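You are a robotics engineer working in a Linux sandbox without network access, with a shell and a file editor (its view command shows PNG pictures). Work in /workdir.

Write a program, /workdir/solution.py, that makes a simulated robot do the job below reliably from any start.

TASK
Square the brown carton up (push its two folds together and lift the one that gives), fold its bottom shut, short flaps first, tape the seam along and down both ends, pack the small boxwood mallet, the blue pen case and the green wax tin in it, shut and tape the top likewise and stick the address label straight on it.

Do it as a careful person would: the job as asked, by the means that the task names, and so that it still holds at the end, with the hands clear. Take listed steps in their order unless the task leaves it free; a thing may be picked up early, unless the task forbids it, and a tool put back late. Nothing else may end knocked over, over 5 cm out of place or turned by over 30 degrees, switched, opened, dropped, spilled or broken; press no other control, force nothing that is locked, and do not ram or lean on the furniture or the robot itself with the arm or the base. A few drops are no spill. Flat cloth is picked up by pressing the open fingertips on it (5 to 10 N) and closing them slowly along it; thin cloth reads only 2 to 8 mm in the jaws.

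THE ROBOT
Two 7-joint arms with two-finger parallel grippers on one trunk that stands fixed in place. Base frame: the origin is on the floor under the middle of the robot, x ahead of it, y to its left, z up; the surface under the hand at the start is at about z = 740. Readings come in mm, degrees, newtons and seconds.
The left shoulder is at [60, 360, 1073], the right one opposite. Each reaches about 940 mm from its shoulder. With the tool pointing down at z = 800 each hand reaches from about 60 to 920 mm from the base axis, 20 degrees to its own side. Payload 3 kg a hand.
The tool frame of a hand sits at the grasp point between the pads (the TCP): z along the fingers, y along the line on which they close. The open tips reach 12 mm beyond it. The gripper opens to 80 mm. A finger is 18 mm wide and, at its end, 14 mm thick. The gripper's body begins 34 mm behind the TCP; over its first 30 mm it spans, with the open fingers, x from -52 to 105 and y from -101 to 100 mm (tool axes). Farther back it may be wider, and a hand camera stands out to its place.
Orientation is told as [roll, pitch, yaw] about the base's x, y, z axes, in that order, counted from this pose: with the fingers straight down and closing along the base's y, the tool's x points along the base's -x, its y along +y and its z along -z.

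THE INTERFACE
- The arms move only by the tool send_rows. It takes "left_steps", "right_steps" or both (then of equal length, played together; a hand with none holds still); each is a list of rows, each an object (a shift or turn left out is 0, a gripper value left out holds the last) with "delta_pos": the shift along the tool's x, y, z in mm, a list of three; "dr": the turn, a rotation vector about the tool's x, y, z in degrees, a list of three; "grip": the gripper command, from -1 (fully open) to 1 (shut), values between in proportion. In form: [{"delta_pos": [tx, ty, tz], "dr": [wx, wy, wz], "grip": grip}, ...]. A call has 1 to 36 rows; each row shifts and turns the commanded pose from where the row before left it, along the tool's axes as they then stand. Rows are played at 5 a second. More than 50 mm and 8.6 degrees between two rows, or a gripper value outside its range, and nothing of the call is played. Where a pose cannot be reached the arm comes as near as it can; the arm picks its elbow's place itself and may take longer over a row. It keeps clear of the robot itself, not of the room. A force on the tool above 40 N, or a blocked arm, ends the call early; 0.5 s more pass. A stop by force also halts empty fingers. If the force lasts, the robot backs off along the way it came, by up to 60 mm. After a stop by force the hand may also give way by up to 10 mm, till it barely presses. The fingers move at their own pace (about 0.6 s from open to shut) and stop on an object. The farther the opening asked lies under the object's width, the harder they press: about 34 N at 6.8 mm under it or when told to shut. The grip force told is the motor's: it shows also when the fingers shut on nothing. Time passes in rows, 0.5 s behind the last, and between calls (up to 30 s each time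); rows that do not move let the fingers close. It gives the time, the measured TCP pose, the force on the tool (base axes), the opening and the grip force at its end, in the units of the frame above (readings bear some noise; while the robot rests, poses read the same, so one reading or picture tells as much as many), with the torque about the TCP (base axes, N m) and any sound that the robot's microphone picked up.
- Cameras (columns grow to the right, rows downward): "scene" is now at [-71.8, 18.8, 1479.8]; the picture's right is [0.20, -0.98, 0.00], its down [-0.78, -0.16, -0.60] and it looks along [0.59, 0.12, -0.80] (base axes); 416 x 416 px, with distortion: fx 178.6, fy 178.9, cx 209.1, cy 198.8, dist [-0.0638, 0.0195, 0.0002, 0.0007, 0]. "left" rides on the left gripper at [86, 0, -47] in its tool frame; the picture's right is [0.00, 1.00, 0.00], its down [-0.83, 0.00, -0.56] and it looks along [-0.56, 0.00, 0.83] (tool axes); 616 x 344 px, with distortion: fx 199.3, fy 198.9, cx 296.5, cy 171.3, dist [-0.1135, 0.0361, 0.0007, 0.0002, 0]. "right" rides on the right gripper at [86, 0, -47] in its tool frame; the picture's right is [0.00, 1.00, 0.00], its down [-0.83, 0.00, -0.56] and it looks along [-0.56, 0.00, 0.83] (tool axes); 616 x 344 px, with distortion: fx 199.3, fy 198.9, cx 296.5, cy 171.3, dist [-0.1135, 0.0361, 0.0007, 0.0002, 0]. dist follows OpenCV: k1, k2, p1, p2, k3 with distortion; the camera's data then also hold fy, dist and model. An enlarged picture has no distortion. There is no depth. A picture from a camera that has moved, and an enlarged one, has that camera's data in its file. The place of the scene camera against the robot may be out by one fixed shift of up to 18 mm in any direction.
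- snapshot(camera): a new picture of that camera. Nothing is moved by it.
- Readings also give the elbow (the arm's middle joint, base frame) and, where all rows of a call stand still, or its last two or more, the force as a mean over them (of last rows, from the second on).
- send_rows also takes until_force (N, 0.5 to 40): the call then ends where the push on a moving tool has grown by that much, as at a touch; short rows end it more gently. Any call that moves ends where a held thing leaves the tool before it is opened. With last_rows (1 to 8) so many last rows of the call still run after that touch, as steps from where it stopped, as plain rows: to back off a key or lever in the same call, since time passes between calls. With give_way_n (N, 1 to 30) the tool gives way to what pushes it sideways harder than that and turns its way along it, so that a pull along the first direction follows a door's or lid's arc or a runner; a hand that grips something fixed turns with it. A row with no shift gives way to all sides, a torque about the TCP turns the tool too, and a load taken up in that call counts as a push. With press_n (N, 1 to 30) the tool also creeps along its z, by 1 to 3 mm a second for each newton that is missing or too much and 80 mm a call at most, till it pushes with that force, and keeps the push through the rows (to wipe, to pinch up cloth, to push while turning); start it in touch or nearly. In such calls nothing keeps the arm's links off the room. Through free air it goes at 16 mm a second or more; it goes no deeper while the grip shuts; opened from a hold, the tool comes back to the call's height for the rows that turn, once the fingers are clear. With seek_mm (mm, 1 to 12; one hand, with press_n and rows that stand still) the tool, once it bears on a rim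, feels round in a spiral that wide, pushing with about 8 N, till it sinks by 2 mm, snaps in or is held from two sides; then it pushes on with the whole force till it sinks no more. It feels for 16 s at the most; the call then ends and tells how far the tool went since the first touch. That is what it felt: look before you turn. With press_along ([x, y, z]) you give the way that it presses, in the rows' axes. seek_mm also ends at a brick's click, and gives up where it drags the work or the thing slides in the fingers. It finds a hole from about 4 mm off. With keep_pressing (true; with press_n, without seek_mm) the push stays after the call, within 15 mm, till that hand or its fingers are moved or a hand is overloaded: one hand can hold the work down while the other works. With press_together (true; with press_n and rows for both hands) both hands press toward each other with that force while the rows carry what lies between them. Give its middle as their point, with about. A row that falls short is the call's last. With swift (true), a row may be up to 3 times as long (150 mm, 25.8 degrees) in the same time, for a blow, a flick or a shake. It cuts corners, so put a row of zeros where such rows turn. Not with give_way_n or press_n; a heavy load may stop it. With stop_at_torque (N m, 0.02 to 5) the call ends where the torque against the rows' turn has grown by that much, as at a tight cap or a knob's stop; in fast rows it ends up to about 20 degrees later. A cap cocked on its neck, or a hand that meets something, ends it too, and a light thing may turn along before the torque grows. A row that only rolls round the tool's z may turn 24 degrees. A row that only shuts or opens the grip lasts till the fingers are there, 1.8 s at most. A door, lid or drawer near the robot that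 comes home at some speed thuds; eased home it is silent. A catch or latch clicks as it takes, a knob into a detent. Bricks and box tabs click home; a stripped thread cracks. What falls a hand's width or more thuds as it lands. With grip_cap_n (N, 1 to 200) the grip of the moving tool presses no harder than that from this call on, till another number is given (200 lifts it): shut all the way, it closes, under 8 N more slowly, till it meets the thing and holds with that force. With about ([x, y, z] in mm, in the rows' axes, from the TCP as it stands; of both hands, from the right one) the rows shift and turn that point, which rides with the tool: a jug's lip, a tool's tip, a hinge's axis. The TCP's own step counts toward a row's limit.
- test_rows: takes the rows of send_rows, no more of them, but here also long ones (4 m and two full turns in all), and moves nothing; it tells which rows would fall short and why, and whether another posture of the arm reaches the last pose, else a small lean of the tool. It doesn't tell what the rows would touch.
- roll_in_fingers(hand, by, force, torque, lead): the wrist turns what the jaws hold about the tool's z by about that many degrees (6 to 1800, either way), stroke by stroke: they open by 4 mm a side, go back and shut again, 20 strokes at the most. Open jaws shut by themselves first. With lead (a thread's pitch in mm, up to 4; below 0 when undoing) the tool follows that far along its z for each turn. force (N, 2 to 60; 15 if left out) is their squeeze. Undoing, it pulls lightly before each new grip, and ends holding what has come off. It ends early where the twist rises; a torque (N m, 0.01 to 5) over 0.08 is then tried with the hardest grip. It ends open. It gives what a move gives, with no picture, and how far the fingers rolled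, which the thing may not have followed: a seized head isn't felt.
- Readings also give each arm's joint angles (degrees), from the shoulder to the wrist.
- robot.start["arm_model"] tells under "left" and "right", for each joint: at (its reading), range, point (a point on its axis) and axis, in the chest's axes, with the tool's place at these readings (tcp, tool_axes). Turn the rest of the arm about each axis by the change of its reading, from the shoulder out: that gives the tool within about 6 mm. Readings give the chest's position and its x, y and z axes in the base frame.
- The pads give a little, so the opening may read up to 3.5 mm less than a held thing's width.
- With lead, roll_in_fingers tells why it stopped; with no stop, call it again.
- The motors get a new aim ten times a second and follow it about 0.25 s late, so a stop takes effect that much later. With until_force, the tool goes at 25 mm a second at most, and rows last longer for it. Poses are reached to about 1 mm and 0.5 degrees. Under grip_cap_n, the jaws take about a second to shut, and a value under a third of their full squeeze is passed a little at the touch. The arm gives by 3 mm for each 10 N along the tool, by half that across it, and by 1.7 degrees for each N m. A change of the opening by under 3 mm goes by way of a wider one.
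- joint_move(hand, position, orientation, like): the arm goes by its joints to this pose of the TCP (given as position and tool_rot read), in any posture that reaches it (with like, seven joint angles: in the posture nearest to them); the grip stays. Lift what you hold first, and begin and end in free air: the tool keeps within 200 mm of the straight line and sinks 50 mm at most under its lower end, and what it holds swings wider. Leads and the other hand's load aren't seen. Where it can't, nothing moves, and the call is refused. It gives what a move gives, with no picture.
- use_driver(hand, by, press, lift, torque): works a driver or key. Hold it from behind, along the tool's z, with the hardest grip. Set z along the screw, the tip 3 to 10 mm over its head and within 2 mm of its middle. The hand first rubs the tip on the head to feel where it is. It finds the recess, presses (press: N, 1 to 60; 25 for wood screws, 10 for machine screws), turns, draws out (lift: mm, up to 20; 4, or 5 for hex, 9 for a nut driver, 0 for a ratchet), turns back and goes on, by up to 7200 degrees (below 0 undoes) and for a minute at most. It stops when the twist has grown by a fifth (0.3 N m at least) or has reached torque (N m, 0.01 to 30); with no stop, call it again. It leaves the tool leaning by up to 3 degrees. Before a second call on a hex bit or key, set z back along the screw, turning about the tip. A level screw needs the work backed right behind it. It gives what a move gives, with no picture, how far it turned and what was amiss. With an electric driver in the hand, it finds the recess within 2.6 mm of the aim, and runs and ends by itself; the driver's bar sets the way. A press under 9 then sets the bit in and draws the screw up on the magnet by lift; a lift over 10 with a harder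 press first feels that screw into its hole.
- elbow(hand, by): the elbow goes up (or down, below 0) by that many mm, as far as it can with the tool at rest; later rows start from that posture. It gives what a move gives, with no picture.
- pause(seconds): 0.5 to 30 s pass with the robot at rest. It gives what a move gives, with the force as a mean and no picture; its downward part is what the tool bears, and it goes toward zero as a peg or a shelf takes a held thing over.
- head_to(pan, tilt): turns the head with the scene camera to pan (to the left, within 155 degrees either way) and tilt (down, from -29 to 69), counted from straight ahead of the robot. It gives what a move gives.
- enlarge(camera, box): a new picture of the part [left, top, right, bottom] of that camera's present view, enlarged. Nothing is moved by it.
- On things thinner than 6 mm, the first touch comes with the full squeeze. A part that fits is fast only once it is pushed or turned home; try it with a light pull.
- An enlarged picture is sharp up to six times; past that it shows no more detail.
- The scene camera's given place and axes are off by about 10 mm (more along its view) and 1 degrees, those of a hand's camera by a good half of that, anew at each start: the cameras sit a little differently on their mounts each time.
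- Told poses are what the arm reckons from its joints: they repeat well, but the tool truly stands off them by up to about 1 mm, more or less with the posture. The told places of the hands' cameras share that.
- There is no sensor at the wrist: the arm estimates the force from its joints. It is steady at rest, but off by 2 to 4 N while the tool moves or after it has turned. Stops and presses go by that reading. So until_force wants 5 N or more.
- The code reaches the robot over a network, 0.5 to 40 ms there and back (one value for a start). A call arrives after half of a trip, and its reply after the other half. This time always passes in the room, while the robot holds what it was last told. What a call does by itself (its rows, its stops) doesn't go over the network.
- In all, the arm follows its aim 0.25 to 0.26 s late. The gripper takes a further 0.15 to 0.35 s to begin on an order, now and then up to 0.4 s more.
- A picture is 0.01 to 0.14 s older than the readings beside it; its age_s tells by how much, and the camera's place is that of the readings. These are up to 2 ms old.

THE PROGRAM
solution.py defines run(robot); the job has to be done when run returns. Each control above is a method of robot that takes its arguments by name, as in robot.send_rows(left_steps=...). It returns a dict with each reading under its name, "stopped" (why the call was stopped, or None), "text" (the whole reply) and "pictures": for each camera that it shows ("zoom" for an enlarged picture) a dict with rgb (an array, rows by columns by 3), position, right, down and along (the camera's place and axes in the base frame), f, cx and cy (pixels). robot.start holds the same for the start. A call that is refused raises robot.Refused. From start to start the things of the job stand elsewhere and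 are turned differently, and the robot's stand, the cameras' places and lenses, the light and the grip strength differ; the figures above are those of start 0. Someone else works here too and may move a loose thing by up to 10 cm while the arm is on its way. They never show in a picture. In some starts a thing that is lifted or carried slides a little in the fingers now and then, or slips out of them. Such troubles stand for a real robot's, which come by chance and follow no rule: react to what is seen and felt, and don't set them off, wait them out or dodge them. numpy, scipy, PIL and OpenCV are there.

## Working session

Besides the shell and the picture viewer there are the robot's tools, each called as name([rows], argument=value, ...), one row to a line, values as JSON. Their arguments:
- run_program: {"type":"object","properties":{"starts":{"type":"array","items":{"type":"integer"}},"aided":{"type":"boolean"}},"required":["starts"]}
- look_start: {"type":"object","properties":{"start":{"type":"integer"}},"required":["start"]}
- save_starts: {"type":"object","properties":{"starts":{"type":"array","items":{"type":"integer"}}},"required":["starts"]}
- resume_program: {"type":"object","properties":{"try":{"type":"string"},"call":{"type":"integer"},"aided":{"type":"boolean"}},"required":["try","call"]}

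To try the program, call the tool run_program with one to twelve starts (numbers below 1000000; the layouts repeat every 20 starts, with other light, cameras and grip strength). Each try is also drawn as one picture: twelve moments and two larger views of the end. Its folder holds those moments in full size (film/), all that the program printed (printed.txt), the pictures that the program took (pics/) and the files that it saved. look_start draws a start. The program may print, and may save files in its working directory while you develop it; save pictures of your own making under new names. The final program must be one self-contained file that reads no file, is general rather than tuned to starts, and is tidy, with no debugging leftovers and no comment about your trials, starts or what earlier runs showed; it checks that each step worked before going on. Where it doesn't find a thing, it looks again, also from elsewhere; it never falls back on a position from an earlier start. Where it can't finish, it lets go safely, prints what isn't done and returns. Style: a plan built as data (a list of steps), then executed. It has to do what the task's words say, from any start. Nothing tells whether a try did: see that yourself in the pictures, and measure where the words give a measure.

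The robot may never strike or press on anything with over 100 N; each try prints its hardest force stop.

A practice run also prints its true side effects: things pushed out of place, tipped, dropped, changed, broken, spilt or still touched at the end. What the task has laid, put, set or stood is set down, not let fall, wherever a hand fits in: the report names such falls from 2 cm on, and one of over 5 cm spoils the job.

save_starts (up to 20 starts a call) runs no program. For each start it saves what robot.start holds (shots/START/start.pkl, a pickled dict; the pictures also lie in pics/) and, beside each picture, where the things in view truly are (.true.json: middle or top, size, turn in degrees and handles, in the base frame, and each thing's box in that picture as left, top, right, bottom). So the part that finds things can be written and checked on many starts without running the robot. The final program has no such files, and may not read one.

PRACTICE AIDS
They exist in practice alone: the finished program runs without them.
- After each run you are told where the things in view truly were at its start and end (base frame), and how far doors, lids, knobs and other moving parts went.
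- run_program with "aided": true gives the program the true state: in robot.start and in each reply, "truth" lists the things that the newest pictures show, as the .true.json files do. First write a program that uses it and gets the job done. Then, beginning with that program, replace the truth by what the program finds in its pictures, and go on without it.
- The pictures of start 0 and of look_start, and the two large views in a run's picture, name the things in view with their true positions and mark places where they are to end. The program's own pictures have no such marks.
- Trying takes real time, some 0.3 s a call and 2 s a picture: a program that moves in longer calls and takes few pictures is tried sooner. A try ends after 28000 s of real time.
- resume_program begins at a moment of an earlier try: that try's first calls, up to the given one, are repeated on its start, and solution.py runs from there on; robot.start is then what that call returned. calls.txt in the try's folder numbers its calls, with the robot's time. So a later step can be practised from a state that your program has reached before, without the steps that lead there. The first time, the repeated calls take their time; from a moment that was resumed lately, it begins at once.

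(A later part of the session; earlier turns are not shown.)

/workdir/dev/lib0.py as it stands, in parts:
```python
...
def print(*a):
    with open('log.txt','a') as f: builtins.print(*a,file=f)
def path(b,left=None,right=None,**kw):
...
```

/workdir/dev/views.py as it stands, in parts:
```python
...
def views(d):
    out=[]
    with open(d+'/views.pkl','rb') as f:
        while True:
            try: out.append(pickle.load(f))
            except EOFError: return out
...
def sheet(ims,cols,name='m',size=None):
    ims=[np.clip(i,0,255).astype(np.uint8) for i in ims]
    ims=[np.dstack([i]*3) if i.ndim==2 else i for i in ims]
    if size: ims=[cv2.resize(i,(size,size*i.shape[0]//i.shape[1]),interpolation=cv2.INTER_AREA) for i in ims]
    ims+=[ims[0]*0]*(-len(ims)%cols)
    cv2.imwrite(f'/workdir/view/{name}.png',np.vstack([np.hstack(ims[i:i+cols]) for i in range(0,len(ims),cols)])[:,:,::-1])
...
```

```bash
cd /workdir && dev/sum 078 'handle|  tape |FAIL' | cut -c1-150
```

```text
3: FAIL make room Failed('stopped in row 12 (left hand): the force on the tool passed its limit at 40 N (the readings are from after the stop); the co
3: FAIL make room Failed('stopped in row 10 (left hand): the force on the tool passed its limit at 40 N (the readings are from after the stop); the co
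3: tape [[0.43, 0.56, 0.54, 0.44, 0.46], [-0.01, 0.1, 0.08, -0.02, 0.0]]
3: handle [4,6,1]
3: FAIL tape the bottom Failed('the gun has slid in the fingers') ['tape:1798', 'tape_seam:989']
3: tape [[0.43, 0.54, 0.52, 0.44, 0.45], [-0.01, 0.08, 0.06, -0.02, -0.0]]
3: handle [5,6,0]
3: FAIL tape the bottom Failed('the gun has slid in the fingers') ['tape:1798', 'tape_seam:989']
3: tape [[0.43, 0.56, 0.55, 0.44, 0.46], [-0.01, 0.11, 0.09, -0.02, 0.0]]
3: handle [8,7,-2]
3: FAIL tape the bottom Failed('the gun has slid in the fingers') ['tape:1798', 'tape_seam:989']
3: tape [[0.43, 0.56, 0.54, 0.44, 0.45], [-0.02, 0.1, 0.08, -0.01, -0.0]]
3: handle [2,5,2]
3: tape [[1.21, 1.2, 1.22, 1.22, 0.46], [0.76, 0.75, 0.76, 0.77, 0.01]]
3: FAIL tape the bottom Failed('the tape does not run along the whole seam and down the end') ['tape:1804']
3: tape [[1.21, 1.21, 1.21, 1.23, 0.46], [0.77, 0.76, 0.77, 0.78, 0.0]]
3: handle [3,6,2]
3: tape [[1.22, 1.21, 1.21, 1.22, 0.45], [0.77, 0.76, 0.76, 0.77, -0.0]]
3: FAIL tape the bottom Failed('the tape does not run along the whole seam and down the end') ['tape:1804']
4: FAIL make room Failed('the fingers meet nothing') ['make_room:1695', 'make_ready:1706', 'drag:1274', 'feel:1203']
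4: tape [[0.42, 0.61, 0.44, 0.43, 0.45], [-0.02, 0.16, -0.01, -0.02, -0.0]]
4: handle [0,3,3]
4: tape [[1.2, 1.2, 1.2, 1.2, 0.45], [0.77, 0.76, 0.77, 0.77, 0.0]]
4: FAIL tape the bottom Failed('the tape does not run along the whole seam and down the end') ['tape:1804']
4: tape [[1.2, 1.2, 1.2, 1.2, 0.45], [0.77, 0.77, 0.77, 0.77, -0.0]]
4: handle [0,3,4]
4: tape [[1.2, 1.2, 1.2, 1.2, 0.45], [0.77, 0.77, 0.77, 0.77, 0.0]]
4: FAIL tape the bottom Failed('the tape does not run along the whole seam and down the end') ['tape:1804']
4: tape [[1.2, 1.2, 1.2, 1.2, 0.45], [0.77, 0.76, 0.76, 0.77, -0.0]]
4: handle [0,2,4]
4: tape [[1.2, 1.2, 1.21, 1.21, 0.45], [0.77, 0.76, 0.78, 0.77, -0.0]]
4: FAIL tape the bottom Failed('the tape does not run along the whole seam and down the end') ['tape:1804']
4: tape [[1.2, 1.2, 1.21, 1.2, 0.45], [0.77, 0.77, 0.77, 0.77, 0.0]]
4: handle [-1,4,3]
4: tape [[1.2, 1.2, 1.2, 1.2, 0.45], [0.77, 0.77, 0.77, 0.77, -0.0]]
4: FAIL tape the bottom Failed('the tape does not run along the whole seam and down the end') ['tape:1804']
4: tape [[1.2, 1.2, 1.2, 1.21, 0.44], [0.77, 0.77, 0.77, 0.77, -0.01]]
4: handle [-1,3,4]
4: tape [[1.2, 1.19, 1.21, 1.2, 0.45], [0.77, 0.76, 0.77, 0.77, -0.0]]
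4: FAIL tape the bottom Failed('the tape does not run along the whole seam and down the end') ['tape:1804']
4: tape [[1.2, 1.2, 1.19, 1.2, 0.45], [0.77, 0.76, 0.76, 0.77, -0.0]]
4: handle [1,3,4]
4: tape [[1.2, 1.2, 1.2, 1.2, 0.45], [0.77, 0.76, 0.77, 0.77, 0.0]]
4: FAIL tape the bottom Failed('the tape does not run along the whole seam and down the end') ['tape:1804']
6: FAIL square the carton up Failed('stopped in row 20 (right hand): the force on the tool passed its limit at 44 N (the readings are from after the s
6: FAIL square the carton up Failed('stopped in row 22 (right hand): the force on the tool passed its limit at 42 N (the readings are from after the s
6: tape [[0.43, 0.42, 0.43, 0.44, 0.45], [-0.02, -0.04, -0.03, -0.02, -0.0]]
6: handle [3,2,-3]
6: tape [[1.22, 1.21, 1.21, 1.23, 0.45], [0.78, 0.76, 0.76, 0.78, -0.01]]
6: FAIL tape the bottom Failed('the tape does not run along the whole seam and down the end') ['tape:1804']
6: tape [[1.23, 1.22, 1.22, 1.23, 0.45], [0.78, 0.77, 0.77, 0.78, -0.01]]
6: handle [10,5,0]
6: FAIL tape the bottom Failed('the gun has slid in the fingers') ['tape:1798', 'tape_seam:989']
6: tape [[1.21, 1.22, 1.23, 1.23, 0.45], [0.77, 0.76, 0.77, 0.78, -0.0]]
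6: handle [1,1,-2]
6: tape [[1.22, 1.21, 1.21, 1.23, 0.45], [0.77, 0.76, 0.76, 0.79, -0.01]]
6: FAIL tape the bottom Failed('the tape does not run along the whole seam and down the end') ['tape:1804']
6: tape [[1.22, 1.22, 1.21, 1.23, 0.46], [0.77, 0.76, 0.76, 0.78, 0.0]]
6: handle [4,2,0]
6: tape [[1.22, 1.23, 1.22, 1.23, 0.45], [0.77, 0.77, 0.77, 0.78, -0.01]]
6: FAIL tape the bottom Failed('the tape does not run along the whole seam and down the end') ['tape:1804']
6: tape [[1.22, 1.22, 1.21, 1.24, 0.45], [0.77, 0.76, 0.76, 0.79, -0.01]]
6: handle [1,1,2]
6: tape [[1.22, 1.22, 1.22, 1.23, 0.45], [0.78, 0.77, 0.77, 0.78, -0.0]]
6: FAIL tape the bottom Failed('the tape does not run along the whole seam and down the end') ['tape:1804']
9: FAIL make room Failed('stopped in row 5 (left hand): the force on the tool passed its limit at 40 N (the readings are from after the stop); the com
9: FAIL make room Failed('stopped in row 18 (left hand): the force on the tool passed its limit at 40 N (the readings are from after the stop); the co
9: FAIL stand the carton on its top Failed('it is no longer where it was seen') ['stand_carton_up:1761', 'stand_up:1161', 'confirm:674']
9: FAIL stand the carton on its top Failed('it is no longer where it was seen') ['stand_carton_up:1761', 'stand_up:1161', 'confirm:674']
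9: FAIL stand the carton on its top Failed('it is no longer where it was seen') ['stand_carton_up:1761', 'stand_up:1161', 'confirm:674']
9: FAIL stand the carton on its top Failed('it is no longer where it was seen') ['stand_carton_up:1761', 'stand_up:1161', 'confirm:674']
9: FAIL stand the carton on its top Failed('it is no longer where it was seen') ['stand_carton_up:1761', 'stand_up:1161', 'confirm:674']
10: FAIL square the carton up Failed('stopped in row 21 (right hand): the force on the tool passed its limit at 47 N (the readings are from after the 
10: FAIL square the carton up Failed('stopped in row 7 (left hand): the force on the tool passed its limit at 40 N (the readings are from after the st
10: FAIL square the carton up Failed('the carton does not stay square') ['square_up:1754']
10: FAIL square the carton up Failed('the carton does not stay square') ['square_up:1754']
10: FAIL stand the carton on its top Failed('it is no longer where it was seen') ['stand_carton_up:1761', 'stand_up:1161', 'confirm:674']
10: FAIL stand the carton on its top Failed('it is no longer where it was seen') ['stand_carton_up:1761', 'stand_up:1161', 'confirm:674']
10: FAIL stand the carton on its top Failed('it is no longer where it was seen') ['stand_carton_up:1761', 'stand_up:1161', 'confirm:674']
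11: tape [[0.43, 0.48, 0.45, 0.45, 0.45], [-0.01, 0.02, -0.02, -0.02, 0.0]]
11: handle [1,2,-1]
11: tape [[1.2, 1.2, 1.21, 1.21, 1.04], [0.75, 0.74, 0.75, 0.75, 0.59]]
11: tape [[1.21, 1.2, 1.21, 1.21, 1.04], [0.76, 0.73, 0.75, 0.75, 0.59]]
11: tape [[0.37, 0.39, 0.37, 0.37, 0.44], [0.01, -0.0, 0.01, 0.02, -0.01]]
11: FAIL pack the mallet Failed('stopped in row 6 (left hand): the force on the tool passed its limit at 40 N (the readings are from after the stop); 
11: FAIL pack the mallet Failed('stopped in row 6 (left hand): the force on the tool passed its limit at 56 N (the readings are from after the stop); 
11: FAIL pack the mallet Failed('stopped in row 14 (left hand): the force on the tool passed its limit at 40 N (the readings are from after the stop);
11: FAIL pack the mallet Failed('the left hand fell 77 mm short') ['pack:1834', 'box_at_work:1770', 'move_box:1015', 'hover:767']
11: FAIL pack the mallet Failed('the right hand fell 23 mm short') ['pack:1834', 'box_at_work:1770', 'move_box:1015', 'hover:771']
11: FAIL pack the mallet Failed('there is no room to take the mallet') ['pack:1844']
12: tape [[0.41, 0.44, 0.39, 0.42, 0.45], [-0.02, 0.01, -0.05, -0.02, -0.0]]
12: handle [0,11,1]
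12: FAIL tape the bottom Failed('the gun has slid in the fingers') ['tape:1798', 'tape_seam:989']
12: tape [[0.41, 0.42, 0.31, 0.42, 0.45], [-0.02, -0.02, -0.13, -0.02, -0.0]]
12: handle [0,11,0]
12: FAIL tape the bottom Failed('the gun has slid in the fingers') ['tape:1798', 'tape_seam:989']
12: tape [[0.41, 0.41, 0.32, 0.42, 0.45], [-0.01, -0.03, -0.12, -0.01, -0.01]]
12: handle [0,11,-3]
12: FAIL tape the bottom Failed('the gun has slid in the fingers') ['tape:1798', 'tape_seam:989']
12: tape [[0.41, 0.44, 0.32, 0.42, 0.45], [-0.02, -0.0, -0.12, -0.02, 0.0]]
12: handle [0,11,-3]
12: FAIL tape the bottom Failed('the gun has slid in the fingers') ['tape:1798', 'tape_seam:989']
12: tape [[0.41, 0.44, 0.39, 0.42, 0.45], [-0.01, -0.0, -0.06, -0.02, -0.0]]
12: handle [0,12,-2]
12: FAIL tape the bottom Failed('the gun has slid in the fingers') ['tape:1798', 'tape_seam:989']
12: tape [[0.41, 0.47, 0.31, 0.43, 0.45], [-0.01, 0.04, -0.13, -0.01, -0.0]]
12: handle [-1,11,-1]
12: FAIL tape the bottom Failed('the gun has slid in the fingers') ['tape:1798', 'tape_seam:989']
15: FAIL make room Failed('stopped in row 7 (left hand): the held thing left the tool; the commanded pose is now the measured one') ['make_room:1695',
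15: FAIL square the carton up Failed('stopped in row 11 (right hand): the force on the tool passed its limit at 40 N (the readings are from after the 
15: FAIL square the carton up Failed('stopped in row 4 (left hand): the force on the tool passed its limit at 40 N (the readings are from after the st
15: tape [[0.43, 0.44, 0.55, 0.44, 0.44], [-0.01, -0.02, 0.09, -0.02, -0.0]]
15: handle [0,10,5]
15: FAIL tape the bottom Failed('the gun has slid in the fingers') ['tape:1798', 'tape_seam:989']
15: tape [[0.43, 0.44, 0.54, 0.44, 0.44], [-0.01, -0.02, 0.08, -0.02, -0.0]]
15: handle [0,11,5]
15: FAIL tape the bottom Failed('the gun has slid in the fingers') ['tape:1798', 'tape_seam:989']
15: tape [[0.43, 0.44, 0.54, 0.44, 0.44], [-0.02, -0.02, 0.08, -0.02, -0.0]]
15: handle [0,10,5]
15: FAIL tape the bottom Failed('the gun has slid in the fingers') ['tape:1798', 'tape_seam:989']
15: tape [[0.43, 0.44, 0.5, 0.44, 0.44], [-0.02, -0.01, 0.04, -0.02, 0.0]]
15: FAIL tape the bottom Failed('stopped in row 11 (right hand): the held thing left the tool; the commanded pose is now the measured one') ['tape:179
17: tape [[0.43, 0.43, 0.4, 0.44, 0.45], [-0.02, -0.03, -0.06, -0.02, -0.0]]
17: handle [-1,1,-3]
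17: tape [[1.24, 1.23, 1.24, 1.25, 1.23], [0.79, 0.77, 0.78, 0.79, 0.77]]
17: tape [[1.23, 1.23, 1.24, 1.25, 1.23], [0.79, 0.77, 0.78, 0.79, 0.77]]
17: tape [[0.36, 0.41, 0.38, 0.37, 0.46], [-0.22, -0.21, -0.01, 0.0, 0.0]]
17: tape [[0.43, 0.28, 0.37, 0.45, 0.45], [-0.02, -0.18, -0.1, -0.02, 0.0]]
17: handle [-1,0,-1]
17: tape [[1.23, 1.24, 1.26, 1.26, 0.95], [0.79, 0.79, 0.8, 0.81, 0.5]]
19: tape [[0.41, 0.58, 0.42, 0.42, 0.43], [-0.02, 0.15, -0.03, -0.02, -0.01]]
19: handle [-1,1,2]
19: tape [[1.17, 1.17, 1.17, 1.17, 1.18], [0.74, 0.74, 0.74, 0.74, 0.74]]
19: tape [[1.18, 1.17, 1.16, 1.17, 1.17], [0.75, 0.73, 0.73, 0.74, 0.73]]
19: tape [[0.34, 0.4, 0.37, 0.36, 0.44], [-0.19, -0.09, 0.01, 0.01, 0.0]]
19: tape [[0.41, 0.3, 0.28, 0.42, 0.43], [-0.01, -0.13, -0.16, -0.02, -0.0]]
19: handle [0,0,2]
19: tape [[1.17, 1.17, 1.17, 1.19, 0.43], [0.74, 0.74, 0.74, 0.76, -0.0]]
19: FAIL tape the top Failed('the tape does not run along the whole seam and down the end') ['tape:1804']
19: tape [[1.16, 1.17, 1.16, 1.19, 0.44], [0.74, 0.73, 0.74, 0.76, 0.01]]
19: handle [-1,1,0]
19: tape [[1.18, 1.18, 1.17, 1.18, 0.44], [0.76, 0.74, 0.75, 0.76, 0.0]]
19: FAIL tape the top Failed('the tape does not run along the whole seam and down the end') ['tape:1804']
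19: tape [[1.17, 1.17, 1.17, 1.18, 0.44], [0.75, 0.73, 0.73, 0.76, 0.01]]
19: handle [-1,0,1]
19: tape [[1.17, 1.17, 1.18, 1.19, 0.85], [0.75, 0.74, 0.74, 0.77, 0.41]]
```

```bash
cd /workdir && cat dev/views.py && sed -n 1,200p dev/dbg.py && ls runs/078_start4 runs/078_start4/pics | head -60
```

```text
import pickle,glob,sys,cv2,numpy as np
sys.path.insert(0,'/workdir')
def views(d):
    out=[]
    with open(d+'/views.pkl','rb') as f:
        while True:
            try: out.append(pickle.load(f))
            except EOFError: return out
def runs(n): return sorted(glob.glob(f'/workdir/runs/{n}_start*'),key=lambda d:int(d.split('start')[-1]))
def sheet(ims,cols,name='m',size=None):
    ims=[np.clip(i,0,255).astype(np.uint8) for i in ims]
    ims=[np.dstack([i]*3) if i.ndim==2 else i for i in ims]
    if size: ims=[cv2.resize(i,(size,size*i.shape[0]//i.shape[1]),interpolation=cv2.INTER_AREA) for i in ims]
    ims+=[ims[0]*0]*(-len(ims)%cols)
    cv2.imwrite(f'/workdir/view/{name}.png',np.vstack([np.hstack(ims[i:i+cols]) for i in range(0,len(ims),cols)])[:,:,::-1])
from solution import *
NAMES={'pen case':('blue pen case',0),'tin':('green wax tin',0),'mallet':('small boxwood mallet',90),'feeder':('address label',90),'gun':('blue tape gun',0)}
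TAGS={'blue pen case':'pen case','green wax tin':'tin','small boxwood mallet':'mallet','label feeder':'feeder','blue tape gun':'gun','brown carton':'flat carton'}
def places(t):
    o={k:Place(*t[n]['centre'][:2],t[n]['yaw']+d) for k,(n,d) in NAMES.items() if n in t}
    if 'inside' in t: o['flat carton']=Place(*t['inside']['top'][:2],t['inside']['yaw']+90).moved(45,-85)
    if 'brown carton' in t: o['flat carton']=Place(*t['brown carton']['centre'][:2],t['brown carton']['yaw']+90).moved(0,-85)
    if 'leaflet' in t: o['leaflet']=Place(*t['leaflet']['centre'][:2],t['leaflet']['yaw']+90).moved(-96.5)
    return o
def overlay(v,parts,k=1,im=None):
    im=cv2.resize(v.picture['rgb'],None,fx=k,fy=k,interpolation=cv2.INTER_CUBIC) if im is None else im
    P=[v.pixels(p) for p in parts]; w,n=outline_of(P,v.shape)
    for p in w@np.vstack(P): cv2.circle(im,tuple(np.round((p+.5)*k-.5).astype(int).tolist()),1,(255,0,0),-1)
    return im
np.set_printoptions(precision=2,suppress=True,linewidth=200)
def table_colour(d):
    import json
    f=sorted(glob.glob(d+'/pics/*_scene.png'))
    f=[x for x in f if not x.endswith('000_scene.png')][0]
    c=json.load(open(f[:-4]+'.json')); c['rgb']=cv2.imread(f)[:,:,::-1].copy()
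    return colour_of_table(c,(420, 820), (-480, 480))
def view_of(d,i=-1): x=views(d)[i]; return View(x['picture'],x['error'],table_colour(d))
def hands(d):
    out=[]
    with open(d+'/hand.pkl','rb') as f:
        while True:
            try: out.append(pickle.load(f))
            except EOFError: return out
def hview(x): return View(x['picture'],np.r_[0,0,0,x['hands'][x['cam']][1]@x['eye'][0]],x['eye'][1])


# ======== DEV ONLY
import builtins, json
def log(*a):
    with open('log.txt','a') as f: builtins.print(*a,file=f)
_call=Arms.call
def T(arms): return {t['name'].replace('brown carton ',''):t for t in arms.now.get('truth',[])}
def I(v): return str(np.round(v).astype(int).tolist()).replace(' ','')
def call(self,name,**k):
    import inspect
    r=_call(self,name,**k); self.n=getattr(self,'n',0)+1
    with open('replies.jsonl','a') as f: f.write(json.dumps({'call':name,**{k:v for k,v in r.items() if k not in('pictures','text')},'tail':r['text'].split('head pan, tilt')[-1]},default=str)+'\n')
    if name in('snapshot','enlarge'): return r
    fn=[f.function for f in inspect.stack(0)[1:] if f.function not in('_send','try_move','move','go','shift','grip','both','wait','call')][0]
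    l=self.now; t=T(self); s=f"{self.n} {fn[:12]} t{l['clock']:.0f}"
    for h in HANDS:
        if h+'_steps' in k or k.get('hand')==h: s+=f" {h[0]}{I(l[h+'_position'])} F{I(l[h+'_wrist_force'])} g{l[h+'_finger_gap']:.0f}"
        elif np.linalg.norm(l[h+'_wrist_force'])>6: s+=f" {h[0]}F{I(l[h+'_wrist_force'])}"
        q=np.array(l[h+'_joint angles']); m=self.model[h]
        if (h+'_steps' in k and np.minimum(q-m.range[:,0],m.range[:,1]-q).min()<4) or k.get('hand')==h: s+=' q'+I(q)
    old=getattr(self,'seen',{}); new={}
    if 'brown carton' in t: c=t['brown carton']; new['C']=f"{I(c['centre'])}y{c['yaw']:.0f}t{c['tilt']:.0f}"
    for n in sorted(t):
        if 'now' in t[n] and n not in('back wall','right wall'): new[''.join(w[0] for w in n.split()[:2])]=f":{t[n]['now']:.0f}"
    for h in HANDS:
        held=getattr(self,'held',{}); self.held=held
        if l[h+'_finger_force']>5:
            c=[(np.linalg.norm(t[n]['centre']-self.pose(h).p),n) for n,_ in NAMES.values() if n in t and 'label' not in n]
            if c and min(c)[0]<75:
                n=min(c)[1]; v=(t[n]['centre']-self.pose(h).p)@self.pose(h).R
                if h not in held or np.linalg.norm(v-held[h])>2.5: s+=f" {'IN' if h not in held else 'SLID'}{I(v)}"; held[h]=v
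        else: held.pop(h,None)
    s+=''.join(f' {a}{b}' for a,b in new.items() if old.get(a)!=b); self.seen={**old,**new}
    tail=[x for x in r['text'].split('head pan, tilt')[-1].split('\n')[1:] if not x.startswith('stops so far')]
    log(s,' / '.join(tail)[:200])
    return r
Arms.call=call
_init=Arms.__init__
def init(self,robot):
    if 'arm_model' not in robot.start: robot.start['arm_model']=ARM_MODEL
    _init(self,robot)
Arms.__init__=init
def truth(arms,cam='scene'): arms.call('snapshot',camera=cam); return T(arms)
def true_box(arms):
    t=truth(arms); c=t['brown carton']; yaw=wrap(c['yaw'],180)
    if 'inside' in t: return Place(*t['inside']['top'][:2],yaw)
    p=Place(*c['centre'][:2],c['yaw']).moved(y=-86.6 if c['centre'][2]<830 else 86.6); return Place(p.x,p.y,yaw)
def _proj(c,P):
    P=np.atleast_2d(P)-c['position']; x=P@c['right']/(P@c['along']); y=P@c['down']/(P@c['along'])
    if 'dist' in c:
        k1,k2,p1,p2,k3=c['dist']; r2=x*x+y*y; g=1+k1*r2+k2*r2*r2
        x,y=x*g,y*g
    return np.c_[c['cx']+c['f']*x,c['cy']+c.get('fy',c['f'])*y]
def szoom(arms,P,half=45):
    if not hasattr(arms,'sc'): arms.sc=arms.call('snapshot',camera='scene')['pictures']['scene']
    x,y=_proj(arms.sc,vec(*P))[0]
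    return arms.call('enlarge',camera='scene',box=[int(x-half),int(y-half),int(x+half),int(y+half)])
def true_things(arms,cam='scene'):
    t=truth(arms,cam); out={}
    for k,n,d in(('pen case','blue pen case',0),('tin','green wax tin',0),('mallet','small boxwood mallet',90),('feeder','address label',90),('gun','blue tape gun',0)):
        if n in t: out[k]=Place(*t[n]['centre'][:2],t[n]['yaw']+d)
    return out
def show(arms,cam='scene'):
    t=truth(arms,cam)
    log('   ',*[f"{n.split()[-1]}{I(v['centre'])}y{v['yaw']:.0f}t{v['tilt']:.0f}" for n,v in t.items() if 'tilt' in v])
def cam_pose(target,along,dist,down):
    a=unit(along); r=unit(np.cross(down,a)); d=np.cross(a,r)
    R=Rotation.from_matrix(np.c_[r,d,a]@np.c_[vec(0,1,0),vec(-.829,0,-.559),vec(-.559,0,.829)].T).as_matrix()
    return Pose(vec(*target)-a*dist-R@vec(86,0,-47),R)
def hzoom(arms,h,k=2,at=(300,172)):
    w,hh=308/k,172/k
    return arms.call('enlarge',camera=h,box=[int(at[0]-w),int(at[1]-hh),int(at[0]+w),int(at[1]+hh)])
import pickle
_look=Eye.look
def look(self,*a,**k):
    import inspect
    v=_look(self,*a,**k)
    with open('views.pkl','ab') as f: pickle.dump(dict(tag=getattr(self,'tag',None),fn=[x.function for x in inspect.stack(0)[1:5]],picture=v.picture,error=self.error,truth=T(self.arms),hands={h:tuple(self.arms.pose(h))[:2]+(self.arms.gap(h),) for h in HANDS},n=self.arms.n),f)
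    return v
Eye.look=look
NAMES={'pen case':('blue pen case',0),'tin':('green wax tin',0),'mallet':('small boxwood mallet',90),'feeder':('address label',90),'gun':('blue tape gun',0)}
def places(t):
    o={k:Place(*t[n]['centre'][:2],t[n]['yaw']+d) for k,(n,d) in NAMES.items() if n in t}
    if 'inside' in t: o['flat carton']=Place(*t['inside']['top'][:2],t['inside']['yaw']+90).moved(45,-85)
    if 'leaflet' in t: o['leaflet']=Place(*t['leaflet']['centre'][:2],t['leaflet']['yaw']+90).moved(-96.5)
    return o
Place.__repr__=lambda p:f"({p.x:.0f},{p.y:.0f},{p.yaw:.0f})"
def diff(p,q): return f"[{p.x-q.x:.1f},{p.y-q.y:.1f},{wrap(p.yaw-q.yaw,180):.1f}]"
def seen(arms,name,place,share,old):
    t=T(arms); P=places(t)
    if name=='box':
        P={}
        if 'brown carton' in t:
            c=t['brown carton']; P['box']=Place(*c['centre'][:2],c['yaw']).moved(y=-86.6 if c['centre'][2]<830 else 86.6)
    log('  seen',name,place,'%.2f'%share,'moved',diff(place,old),'err',diff(place,P[name]) if name in P else '?')

def peek(arms,cam,tag,view=None):
    pic=view.picture if view else arms.picture(cam)
    with open('hand.pkl','ab') as f: pickle.dump(dict(tag=tag,cam=cam,picture=pic,truth=T(arms),hands={h:tuple(arms.pose(h))[:2]+(arms.gap(h),) for h in HANDS},n=arms.n,eye=EYES.get(cam)),f)
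    if tag.startswith('laid'): log('   ',*[f"{n.split()[-1]}{I(v['centre'])}y{v['yaw']:.0f}t{v['tilt']:.0f}" for n,v in T(arms).items() if n in('brown carton','blue pen case','green wax tin','small boxwood mallet')])
EYES={}
_hi=HandEye.__init__; _hl=HandEye.look
def hi(self,arms,hand): _hi(self,arms,hand); EYES[hand]=(self.shift,self.table_colour)
def hl(self,*a): v=_hl(self); peek(self.arms,self.hand,'look',v); return v
HandEye.__init__=hi; HandEye.look=hl
class Halt(Exception): pass
FAILS=[]; MAX_FAILS=7
def failed(job,title,e):
    import traceback; log('FAIL',title,repr(e)[:200],[f'{f.name}:{f.lineno}' for f in traceback.extract_tb(e.__traceback__)[1:] if f.name not in('move','go','both')])
    dump(job,'FAIL '+title); FAILS.append(e)
    if len(FAILS)>=MAX_FAILS: raise Halt
_attempt=attempt
def attempt(job,*a): dump(job,*a); return _attempt(job,*a)
def dump(job,*a):
    state={k:v for k,v in vars(job).items() if k not in('arms','table','last_hold')}
    def plain(v):
        if isinstance(v,Place): return ('P',v.x,v.y,v.yaw)
        if isinstance(v,Spots): return ('S',*map(plain,v))
        if isinstance(v,dict): return {k:plain(x) for k,x in v.items()}
        return v
    if job.table:
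        with open('state.pkl','ab') as f: pickle.dump(dict(n=job.arms.n,title=a[0],state=plain(state),table=plain({k:v for k,v in vars(job.table).items() if k not in('arms','eye','eyes','view')}),error=job.table.eye.error,colour=job.table.eye.table_colour,eyes=EYES),f)
_run=run
def run(robot):
    try: _run(robot)
    except Halt: pass
    except Exception as e:
        import traceback; log('FAIL crash',repr(e)[:200],[f'{f.name}:{f.lineno}' for f in traceback.extract_tb(e.__traceback__)[1:]])
def far_look(arms,box,rim):
    p=box(Pose(vec(150,45,rim+110),tool_axes(unit((1,-.7,0)),0),80)); hover(arms,300,right=p); arms.go('right',p,dwell=2)
    c=arms.picture('right'); x,y=_proj(c,box.at((124,0,rim-30)))[0]; x=np.clip(x,104,512); y=np.clip(y,58,286)
    cv2.imwrite(f'far_{rim:.0f}.png',hzoom(arms,'right',3,(x,y))['pictures']['zoom']['rgb'][...,::-1]); park(arms)
runs/078_start4:
calls.txt
far_187.png
film
film.png
hand.pkl
log.txt
pics
printed.txt
replies.jsonl
solution.py
state.pkl
views.pkl

runs/078_start4/pics:
000_left.json
000_left.png
000_right.json
000_right.png
000_scene.json
000_scene.png
003_scene.json
003_scene.png
004_left.json
004_left.png
005_right.json
005_right.png
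007_zoom.json
007_zoom.png
008_zoom.json
008_zoom.png
010_zoom.json
010_zoom.png
011_zoom.json
011_zoom.png
014_zoom.json
014_zoom.png
015_zoom.json
015_zoom.png
017_zoom.json
017_zoom.png
018_zoom.json
018_zoom.png
022_zoom.json
022_zoom.png
023_zoom.json
023_zoom.png
024_zoom.json
024_zoom.png
025_zoom.json
025_zoom.png
026_zoom.json
026_zoom.png
027_zoom.json
027_zoom.png
028_zoom.json
028_zoom.png
029_zoom.json
029_zoom.png
030_zoom.json
```

```bash
cd /workdir && cat > /tmp/v.py <<'E'
import sys; sys.path.insert(0,'dev')
from views import *
ims=[]
for s in (3,4,6,11,17,19):
    d=f'runs/078_start{s}'
    V=[v for v in views(d) if 'tape' in v['fn']]
    print(s,len(V),[v['n'] for v in V])
    ims.append(cv2.resize(V[0]['picture']['rgb'],(400,400)))
for s in (3,4,6,11,17,19):
    ims.append(cv2.resize(cv2.imread(f'runs/078_start{s}/far_187.png')[...,::-1],(400,400)))
sheet([ims[i] for i in (0,1,2,6,7,8,3,4,5,9,10,11)],6,size=300)
E
python3 /tmp/v.py; sed 's/ [a-z][a-z]:-\?[0-9]*//g' runs/078_start4/log.txt | grep -A45 -m1 "handle" | cut -c1-150
```

```text
3 12 [213, 217, 250, 253, 285, 288, 320, 323, 376, 382, 386, 440]
4 17 [168, 172, 227, 233, 236, 289, 295, 298, 351, 357, 360, 415, 421, 425, 479, 484, 538]
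6 14 [228, 232, 285, 291, 295, 326, 329, 383, 389, 393, 448, 454, 458, 512]
11 3 [167, 171, 225]
17 6 [167, 171, 226, 390, 394, 446]
19 12 [153, 157, 211, 381, 385, 436, 442, 446, 498, 504, 508, 564]
  handle [0,3,3]
188 catch_tape t368 lF[0,2,13] r[702,-10,1051] F[4,-4,-2] g22 
189 catch_tape t369 lF[0,2,13] r[699,-11,1051] F[6,-4,-3] g22 
190 catch_tape t370 lF[0,1,13] r[697,-11,1051] F[7,-4,-3] g22 heard: rip
191 run_tape t372 lF[0,2,13] r[694,-10,1093] F[5,-5,-4] g22 heard: rip
192 run_tape t375 lF[1,1,13] r[658,-9,1114] F[2,-5,-3] g22 
193 feel_for_top t377 lF[0,2,13] r[656,-9,1114] F[2,-4,-3] g22 
194 feel_for_top t378 lF[1,2,13] r[656,-9,1114] F[1,-4,-2] g22 
  top 3.8 0.8 0.00
195 feel_for_top t379 lF[1,2,13] r[657,-9,1112] F[1,-4,-2] g22 
  top 2.6 0.7 0.00
196 feel_for_top t380 lF[1,1,13] r[656,-9,1111] F[0,-4,-2] g22 
  top 1.4 0.9 -0.10
197 feel_for_top t381 lF[1,1,13] r[656,-9,1111] F[1,-4,0] g22 
  top 0.2 2.8 -0.20
198 feel_for_top t382 lF[1,1,13] r[656,-9,1111] F[1,-4,4] g22 heard: rip
  top -1.0 6.3 -0.50
199 run_tape t385 lF[1,2,13] r[605,-9,1111] F[2,-5,6] g22 heard: rip
200 run_tape t386 l[483,-3,967] F[1,2,-2] g60 rF[1,-5,6] C[565,84,876]y179t90 
201 run_tape t387 l[463,17,1016] F[1,1,-2] g60 rF[1,-5,7] 
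202 swing t392 l[515,117,1014] F[0,0,2] g60 q[23,-4,-2,137,49,45,-104] rF[1,-5,6] 
203 run_tape t394 l[585,73,959] F[-2,0,2] g80 rF[0,-4,7] 
204 run_tape t396 l[586,58,944] F[-4,2,15] g80 rF[1,-4,6] 
205 run_tape t401 lF[-3,0,15] r[367,-7,1094] F[1,-5,5] g22 heard: rip, rip, rip
206 run_tape t404 lF[-3,1,15] r[330,-7,1072] F[3,-4,-1] g22 C[566,84,876]y179t90 
207 run_tape t406 lF[-2,0,14] r[329,-7,1058] F[-1,-6,-1] g22 
208 run_tape t409 lF[-2,0,15] r[330,-7,1015] F[-1,-4,-1] g22 
209 run_tape t410 lF[-1,0,15] r[342,-7,1024] F[-3,-5,-2] g22 SLID[-30,16,5] C[566,85,876]y179t90 heard: snap
210 run_tape t412 lF[-1,1,14] r[344,-7,1039] F[1,-6,-2] g22 
211 tape_seam t413 l[586,58,996] F[-1,1,0] g80 r[345,-7,1163] F[0,-5,-2] g22 
212 tape_seam t420 r[674,-450,964] F[-2,0,-3] g22 
213 set_gun_down t422 r[674,-450,799] F[-1,-1,-3] g22 
214 set_gun_down t424 r[674,-451,774] F[1,1,-3] g22 
215 set_gun_down t426 r[674,-451,774] F[1,1,1] g30 
216 set_gun_down t428 r[662,-453,974] F[1,0,0] g30 
217 hover t429 l[586,58,1035] F[0,0,-1] g80 r[662,-453,1035] F[0,0,0] g30 
218 hover t430 l[462,278,1099] F[0,0,0] g80 r[481,-376,1098] F[0,1,0] g80 
219 swing t431 l[462,278,1099] F[-1,0,0] g80 q[9,-26,-1,141,9,64,-95] 
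220 hover t433 l[420,349,1120] F[-1,1,0] g80 r[421,-351,1119] F[1,0,1] g80 
221 swing t436 r[421,-350,1120] F[0,-1,2] g80 q[9,-36,-6,145,-4,70,-112] 
222 hover t439 r[708,37,1040] F[0,0,3] g80 
223 far_look t440 r[714,40,1037] F[-1,-2,2] g80 
226 hover t444 l[420,350,1120] F[-1,0,-1] g80 r[419,-349,1120] F[0,0,2] g80 
  states 0.41 0.29 0.34 0.82 0.87 (90, 90) 0.00
  seen box (565,-2,-1) 0.87 moved [0.2,1.5,-0.2] err [0.5,-0.6,0.3]
  tape [[1.2, 1.2, 1.2, 1.2, 0.45], [0.77, 0.76, 0.77, 0.77, 0.0]]
```

```bash
cd /workdir && cat > /tmp/v.py <<'E'
import sys; sys.path.insert(0,'dev')
from views import *
ims=[]
for s,n in ((3,376),(4,227),(6,285),(11,225),(17,226),(19,211),(17,446),(19,436),(19,564)):
    d=f'runs/078_start{s}'
    V=[v for v in views(d) if v['n']==n]
    ims.append(cv2.resize(V[0]['picture']['rgb'],(400,400)))
sheet(ims,3,size=400)
E
python3 /tmp/v.py
```

```text
(no output)
```

View /workdir/view/m.png

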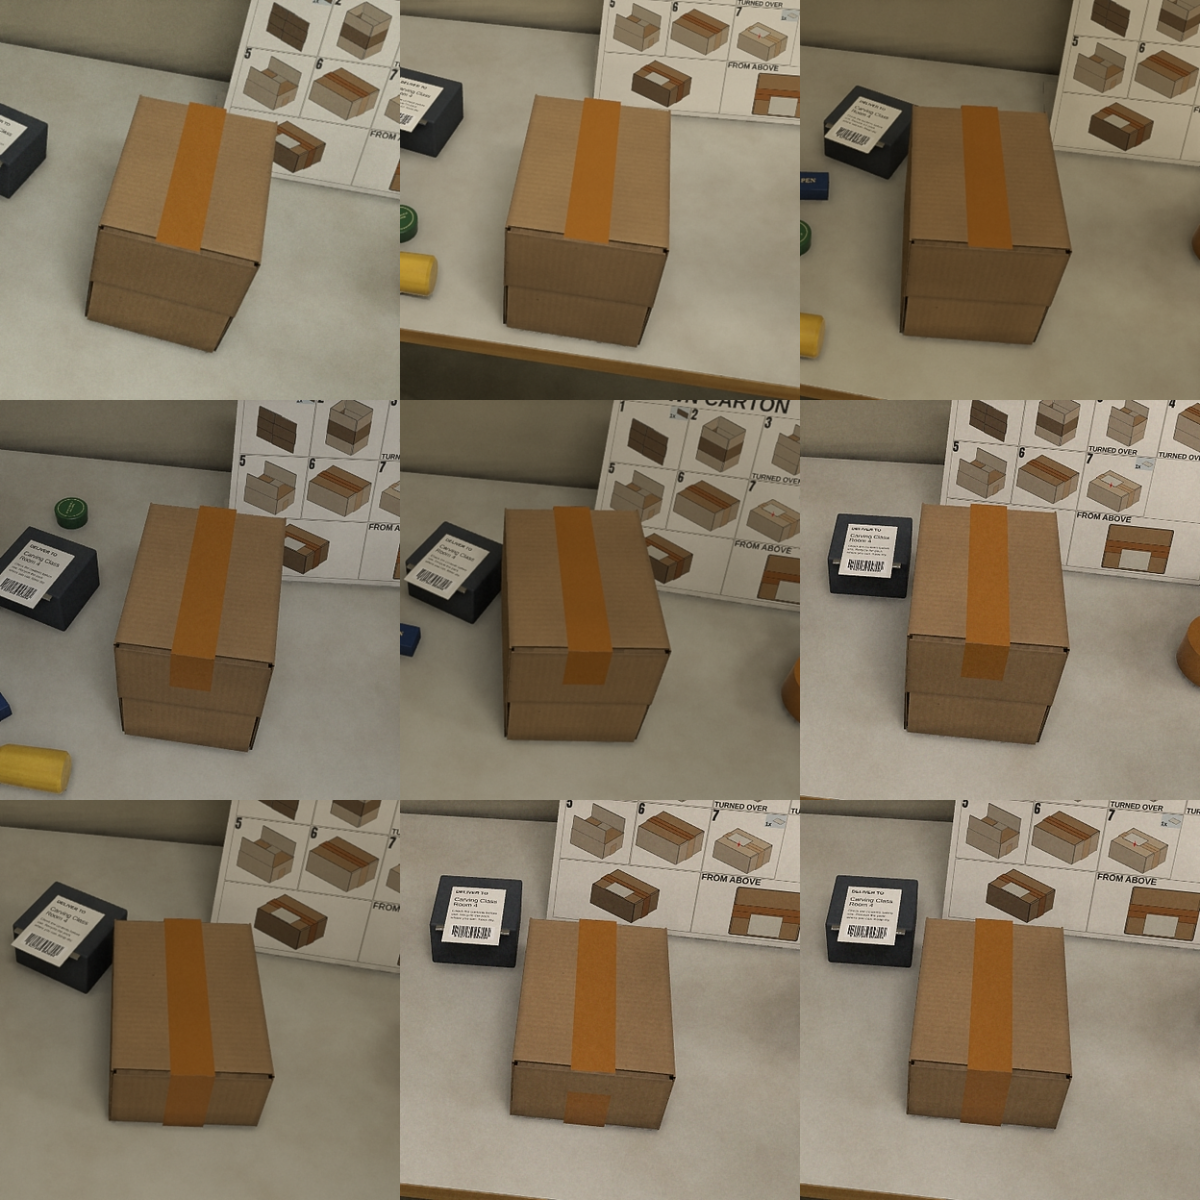

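```bash
cd /workdir && for s in 3 4 6 11 17 19; do echo "== $s"; sed 's/ [a-z][a-z]:-\?[0-9]*//g' runs/078_start$s/log.txt | awk '/handle/{k++} k>=1' | grep -B4 -A1 "snap" | grep run_tape | head -12| cut -c1-120; done; grep -n -A16 "arms.go(\"right\", \[gun(x, top - np.interp" dev/bak_4/c1_skills.py dev/bak_4/src/c1_skills.py 2>/dev/null | cut -c1-200 | head -30
```

```text
== 3
355 run_tape t693 lF[-5,2,15] r[347,-9,1093] F[0,3,4] g22 C[547,78,876]y179t90 heard: rip, rip, rip
356 run_tape t696 lF[-4,2,14] r[311,-8,1072] F[-3,4,-4] g22 C[547,79,876]y179t90 
357 run_tape t698 lF[-2,1,14] r[309,-8,1057] F[-6,1,-4] g23 C[548,79,876]y179t90 
358 run_tape t701 lF[-2,1,14] r[310,-8,1015] F[-5,2,-6] g23 
359 run_tape t702 lF[-2,1,14] r[323,-8,1024] F[-5,1,-6] g23 heard: snap
360 run_tape t704 lF[-2,2,14] r[325,-8,1039] F[-2,3,-6] g23 
418 run_tape t811 lF[-1,2,13] r[347,-10,1093] F[0,0,2] g22 heard: rip, rip, rip
419 run_tape t815 lF[-1,2,13] r[311,-9,1072] F[-1,1,-3] g22 
420 run_tape t816 lF[-1,2,13] r[310,-9,1058] F[-4,0,-2] g23 
421 run_tape t819 lF[-1,2,13] r[310,-8,1016] F[-3,0,-3] g23 
422 run_tape t821 lF[-1,2,12] r[323,-9,1025] F[-4,-1,-4] g23 heard: snap
423 run_tape t822 lF[-1,2,12] r[324,-9,1039] F[0,0,-6] g23 
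== 4
205 run_tape t401 lF[-3,0,15] r[367,-7,1094] F[1,-5,5] g22 heard: rip, rip, rip
206 run_tape t404 lF[-3,1,15] r[330,-7,1072] F[3,-4,-1] g22 C[566,84,876]y179t90 
207 run_tape t406 lF[-2,0,14] r[329,-7,1058] F[-1,-6,-1] g22 
208 run_tape t409 lF[-2,0,15] r[330,-7,1015] F[-1,-4,-1] g22 
209 run_tape t410 lF[-1,0,15] r[342,-7,1024] F[-3,-5,-2] g22 SLID[-30,16,5] C[566,85,876]y179t90 heard: snap
210 run_tape t412 lF[-1,1,14] r[344,-7,1039] F[1,-6,-2] g22 
267 run_tape t522 lF[-5,3,17] r[330,-4,1072] F[3,-4,-2] g22 
268 run_tape t524 lF[-3,2,17] r[328,-4,1058] F[-1,-4,-3] g22 
269 run_tape t526 lF[-3,1,16] r[329,-4,1016] F[0,-4,-3] g22 C[567,85,876]y180t90 
270 run_tape t528 lF[-3,1,16] r[342,-4,1025] F[-2,-4,-3] g22 
271 run_tape t530 lF[-2,1,16] r[352,-4,1033] F[-2,-4,-2] g22 heard: snap
272 run_tape t532 lF[-2,1,15] r[341,-4,1040] F[2,-3,-3] g22 
== 6
263 run_tape t516 lF[-2,0,14] r[348,-37,1094] F[-1,1,3] g22 heard: rip, rip, rip
264 run_tape t520 lF[-2,-1,13] r[313,-41,1074] F[-1,3,-2] g22 
265 run_tape t522 lF[-2,-1,14] r[311,-40,1060] F[-2,3,-2] g22 
266 run_tape t524 lF[-2,-3,15] r[312,-41,1017] F[-4,3,-4] g22 C[535,77,876]y-173t90 
267 run_tape t526 lF[-2,-2,15] r[324,-39,1027] F[-4,2,-4] g22 SLID[-29,16,5] heard: snap
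268 run_tape t528 lF[-2,-1,14] r[326,-39,1041] F[-1,4,-3] g22 
361 run_tape t695 lF[-1,0,16] r[348,-39,1094] F[-1,1,-1] g22 heard: rip, rip, rip
362 run_tape t698 lF[-2,0,16] r[312,-43,1075] F[0,1,-4] g22 
363 run_tape t700 lF[-2,0,16] r[311,-43,1060] F[-3,1,-4] g22 C[536,73,876]y-173t90 
364 run_tape t702 lF[-2,0,16] r[311,-43,1019] F[-3,0,-2] g22 
365 run_tape t704 lF[-2,0,16] r[324,-42,1027] F[-3,0,-5] g22 heard: snap
366 run_tape t706 lF[-2,0,16] r[326,-41,1042] F[0,0,-5] g22 SLID[-30,16,4] 
== 11
204 run_tape t424 lF[-3,-2,17] r[245,41,1074] F[0,4,-4] g22 C[483,128,876]y179t90 
205 run_tape t426 lF[-2,-2,17] r[244,40,1059] F[-4,2,-5] g22 heard: rip
206 run_tape t429 lF[-2,-1,17] r[244,41,1017] F[-4,0,-5] g22 heard: rip
207 run_tape t431 lF[-1,-1,17] r[256,40,1025] F[-6,1,-6] g22 
208 run_tape t432 lF[-1,-2,17] r[268,40,1033] F[-8,2,-6] g22 heard: snap
209 run_tape t434 lF[-1,-2,17] r[258,41,1040] F[0,2,-6] g22 
== 17
204 run_tape t412 lF[-1,0,16] r[322,-50,1095] F[-2,0,2] g22 heard: rip, rip, rip
205 run_tape t416 lF[-1,0,16] r[286,-54,1075] F[0,-1,-3] g22 q[9,-32,16,172,108,87,-2] 
206 run_tape t418 lF[2,1,15] r[284,-54,1060] F[-7,-2,-2] g22 q[8,-29,17,172,108,87,-10] C[508,65,876]y-172t90 heard: rip
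207 run_tape t420 lF[2,0,15] r[284,-54,1018] F[-7,-1,-3] g22 q[7,-19,18,171,108,87,-20] heard: rip
208 run_tape t422 lF[2,1,15] r[296,-52,1026] F[-8,-3,-4] g22 C[508,66,876]y-172t90 heard: snap
209 run_tape t424 lF[0,1,16] r[300,-52,1041] F[0,0,-4] g22 C[508,65,876]y-172t90 
424 run_tape t834 lF[-4,2,16] r[277,-40,992] F[-3,-1,-3] g22 
425 run_tape t836 lF[-3,3,16] r[275,-40,978] F[-7,-3,-2] g22 heard: rip
426 run_tape t839 lF[-4,3,16] r[275,-40,935] F[-6,-2,-2] g22 
427 run_tape t840 lF[-4,3,16] r[287,-39,944] F[-5,-1,-5] g22 heard: rip
428 run_tape t842 lF[-4,3,16] r[298,-38,952] F[-7,-2,-4] g22 heard: snap
429 run_tape t844 lF[-4,3,16] r[289,-39,959] F[-3,-1,-3] g22 
== 19
189 run_tape t392 lF[-1,2,17] r[311,-64,1072] F[3,-2,-5] g22 q[22,-30,2,171,109,76,-5] 
190 run_tape t393 lF[1,1,15] r[310,-64,1058] F[-2,-2,-5] g22 q[22,-27,2,171,109,77,-14] heard: rip
191 run_tape t396 lF[1,0,16] r[310,-64,1015] F[-2,-2,-5] g22 q[21,-17,2,170,110,81,-22] heard: rip, rip
192 run_tape t398 lF[2,0,16] r[322,-64,1024] F[-2,-1,-5] g22 C[550,29,876]y-180t90 
193 run_tape t399 lF[1,1,16] r[334,-64,1032] F[-2,-2,-5] g22 heard: snap
194 run_tape t401 lF[2,1,17] r[324,-64,1039] F[2,-3,-5] g22 
402 run_tape t784 lF[-1,-2,16] r[679,-62,1009] F[9,-2,-6] g22 heard: snap, rip, rip
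403 run_tape t787 lF[0,0,16] r[637,-62,1029] F[4,-3,-4] g22 heard: rip
413 run_tape t809 lF[-2,1,17] r[343,-60,1010] F[3,-2,-7] g22 heard: rip, rip, rip
414 run_tape t813 lF[-2,2,17] r[307,-60,991] F[3,-1,-6] g22 q[16,-12,8,170,113,83,-21] 
415 run_tape t814 lF[-1,1,18] r[305,-60,977] F[0,-1,-6] g22 
416 run_tape t817 lF[-2,1,17] r[305,-60,934] F[1,-2,-6] g22 
dev/bak_4/c1_skills.py:192:    arms.go("right", [gun(x, top - np.interp(x, [-60, 66], [2.5, 1.3]), np.interp(x, [-100, 66], [41, 70]))
dev/bak_4/c1_skills.py-193-                      for x in sweep(60, -120, 9)], dwell=1)
dev/bak_4/c1_skills.py-194-    arms.go("right", [gun(-wall - 2, rim + 9, 41), gun(-wall - 5, rim - 4, 41)], step=4, dwell=2)
dev/bak_4/c1_skills.py-195-    arms.go("right", gun(-wall + 5, rim - 6, 41), step=3, dwell=2)
dev/bak_4/c1_skills.py-196-    arms.go("right", gun(-wall + 5, rim - 47, 41), step=5, dwell=2)
dev/bak_4/c1_skills.py-197-    arms.heard.clear()
dev/bak_4/c1_skills.py-198-    for push, pitch in product((5, 9), range(46, 70, 5)):
dev/bak_4/c1_skills.py-199-        blade = max(0, 27 * sin(pitch) - 11 * cos(pitch) - ROLLER_RADIUS)
dev/bak_4/c1_skills.py-200-        arms.go("right", gun(-wall + push - blade, rim - 47, pitch), turn=1.5, dwell=2)
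dev/bak_4/c1_skills.py-201-        if "snap" in arms.heard:
dev/bak_4/c1_skills.py-202-            break
dev/bak_4/c1_skills.py-203-    arms.go("right", gun(-wall - 22 - blade, rim - 47, max(pitch, 56)), step=4)
dev/bak_4/c1_skills.py-204-
dev/bak_4/c1_skills.py-205-
dev/bak_4/c1_skills.py-206-def tape_seam(arms, box, rim, gun, home, eye):
dev/bak_4/c1_skills.py-207-    """Takes the gun, tapes the seam and lays the gun down at home. With an eye, it minds how the gun sits."""
dev/bak_4/c1_skills.py-208-    def check_grip():
```

```bash
cd /workdir && grep -n -A42 "^def run_tape" runs/059_start5/solution.py | cut -c1-170 | tail -22; for s in 1 3 5; do sed 's/ [a-z][a-z]:-\?[0-9]*//g' runs/059_start$s/log.txt | grep -B5 -A1 "snap" | grep run_tape | head -14| cut -c1-120; done
```

```text
894-    arms.go("left", [hold.plus(vec(-70, 60, 60)), hold.plus(vec(0, 15, 15))])
895-    arms.go("left", [hold.plus(5 * Z), hold.plus(-7 * Z)], step=5, dwell=1)
896-
897-    arms.go("right", [gun(x, top - np.interp(x, [-60, 66], [2.5, 1.3]), np.interp(x, [-100, 66], [41, 70]))
898-                      for x in sweep(60, -120, 9)], dwell=1)
899-    arms.go("right", [gun(-wall - 2, rim + 9, 41), gun(-wall - 5, rim - 4, 41)], step=4, dwell=2)
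900-    arms.go("right", gun(-wall + 5, rim - 6, 41), step=3, dwell=2)
901-    arms.go("right", gun(-wall + 5, rim - 47, 41), step=5, dwell=2)
902-    arms.heard.clear()
903-    for pitch in range(46, 80, 5):
904-        blade = max(0, 27 * sin(pitch) - 11 * cos(pitch) - ROLLER_RADIUS)
905-        arms.go("right", gun(-wall + 5 - blade, rim - 47, pitch), turn=1.5, dwell=2)
906-        if "snap" in arms.heard:
907-            break
908-    arms.go("right", gun(-wall - 22 - blade, rim - 47, max(pitch, 56)), step=4)
909-    arms.move(arms.aim["left"].plus(60 * Z), arms.aim["right"].plus(120 * Z))
910-    arms.go("right", gun(-40, rim + 80, 80).plus(-150 * Y))
911-    peek(arms, "right", "gun3")  # DEV
912-
913-
914-def squeezing(hand, height, lean, camera_up, off=-5.0):
915-    """The edges of both fingertips on a long wall."""
207 run_tape t406 l[591,57,944] F[-3,1,14] g80 rF[0,3,10] 
208 run_tape t411 lF[-2,1,13] r[337,-4,1083] F[1,3,6] g22 heard: rip, rip, rip
209 run_tape t414 lF[-2,0,14] r[316,-4,1067] F[0,2,-2] g22 
210 run_tape t415 lF[1,0,13] r[325,-5,1064] F[-5,3,-2] g22 heard: rip
211 run_tape t418 lF[0,0,12] r[325,-4,1024] F[-4,2,-2] g22 heard: rip
212 run_tape t420 lF[1,0,12] r[338,-4,1033] F[-4,2,-3] g23 C[570,82,876]y180t90 heard: snap
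213 run_tape t421 lF[1,1,12] r[340,-5,1049] F[1,3,-2] g22 
184 run_tape t373 l[572,52,944] F[-2,0,15] g80 
185 run_tape t378 lF[-2,-1,14] r[317,-11,1086] F[5,0,0] g22 heard: rip, rip, rip
186 run_tape t381 lF[-1,-1,14] r[296,-12,1070] F[2,0,-5] g22 C[549,77,876]y180t90 
187 run_tape t382 lF[2,-2,14] r[305,-11,1068] F[-2,2,-6] g22 C[549,78,876]y-180t90 heard: rip
188 run_tape t385 lF[-1,0,14] r[305,-11,1027] F[-1,0,-5] g22 heard: rip
189 run_tape t387 lF[-1,0,14] r[318,-11,1036] F[-1,2,-4] g22 C[550,78,876]y-180t90 heard: snap
190 run_tape t388 lF[-1,1,15] r[320,-11,1053] F[4,2,-5] g22 
372 run_tape t732 l[580,70,874] F[2,0,3] g80 rF[3,2,5] 
373 run_tape t734 l[580,55,860] F[-1,2,19] g79 rF[4,3,5] 
374 run_tape t739 lF[-2,1,18] r[324,-8,1000] F[3,1,0] g22 heard: rip, rip, rip
375 run_tape t742 lF[-3,2,19] r[303,-8,985] F[4,0,-5] g22 C[556,80,792]y0t90 
376 run_tape t743 lF[1,2,18] r[312,-8,982] F[-4,1,-3] g22 heard: rip
377 run_tape t746 lF[2,0,18] r[312,-8,942] F[-3,0,-4] g22 heard: rip, snap, rip
378 run_tape t748 lF[3,-1,17] r[325,-8,951] F[-2,2,-6] g22 heard: snap
```

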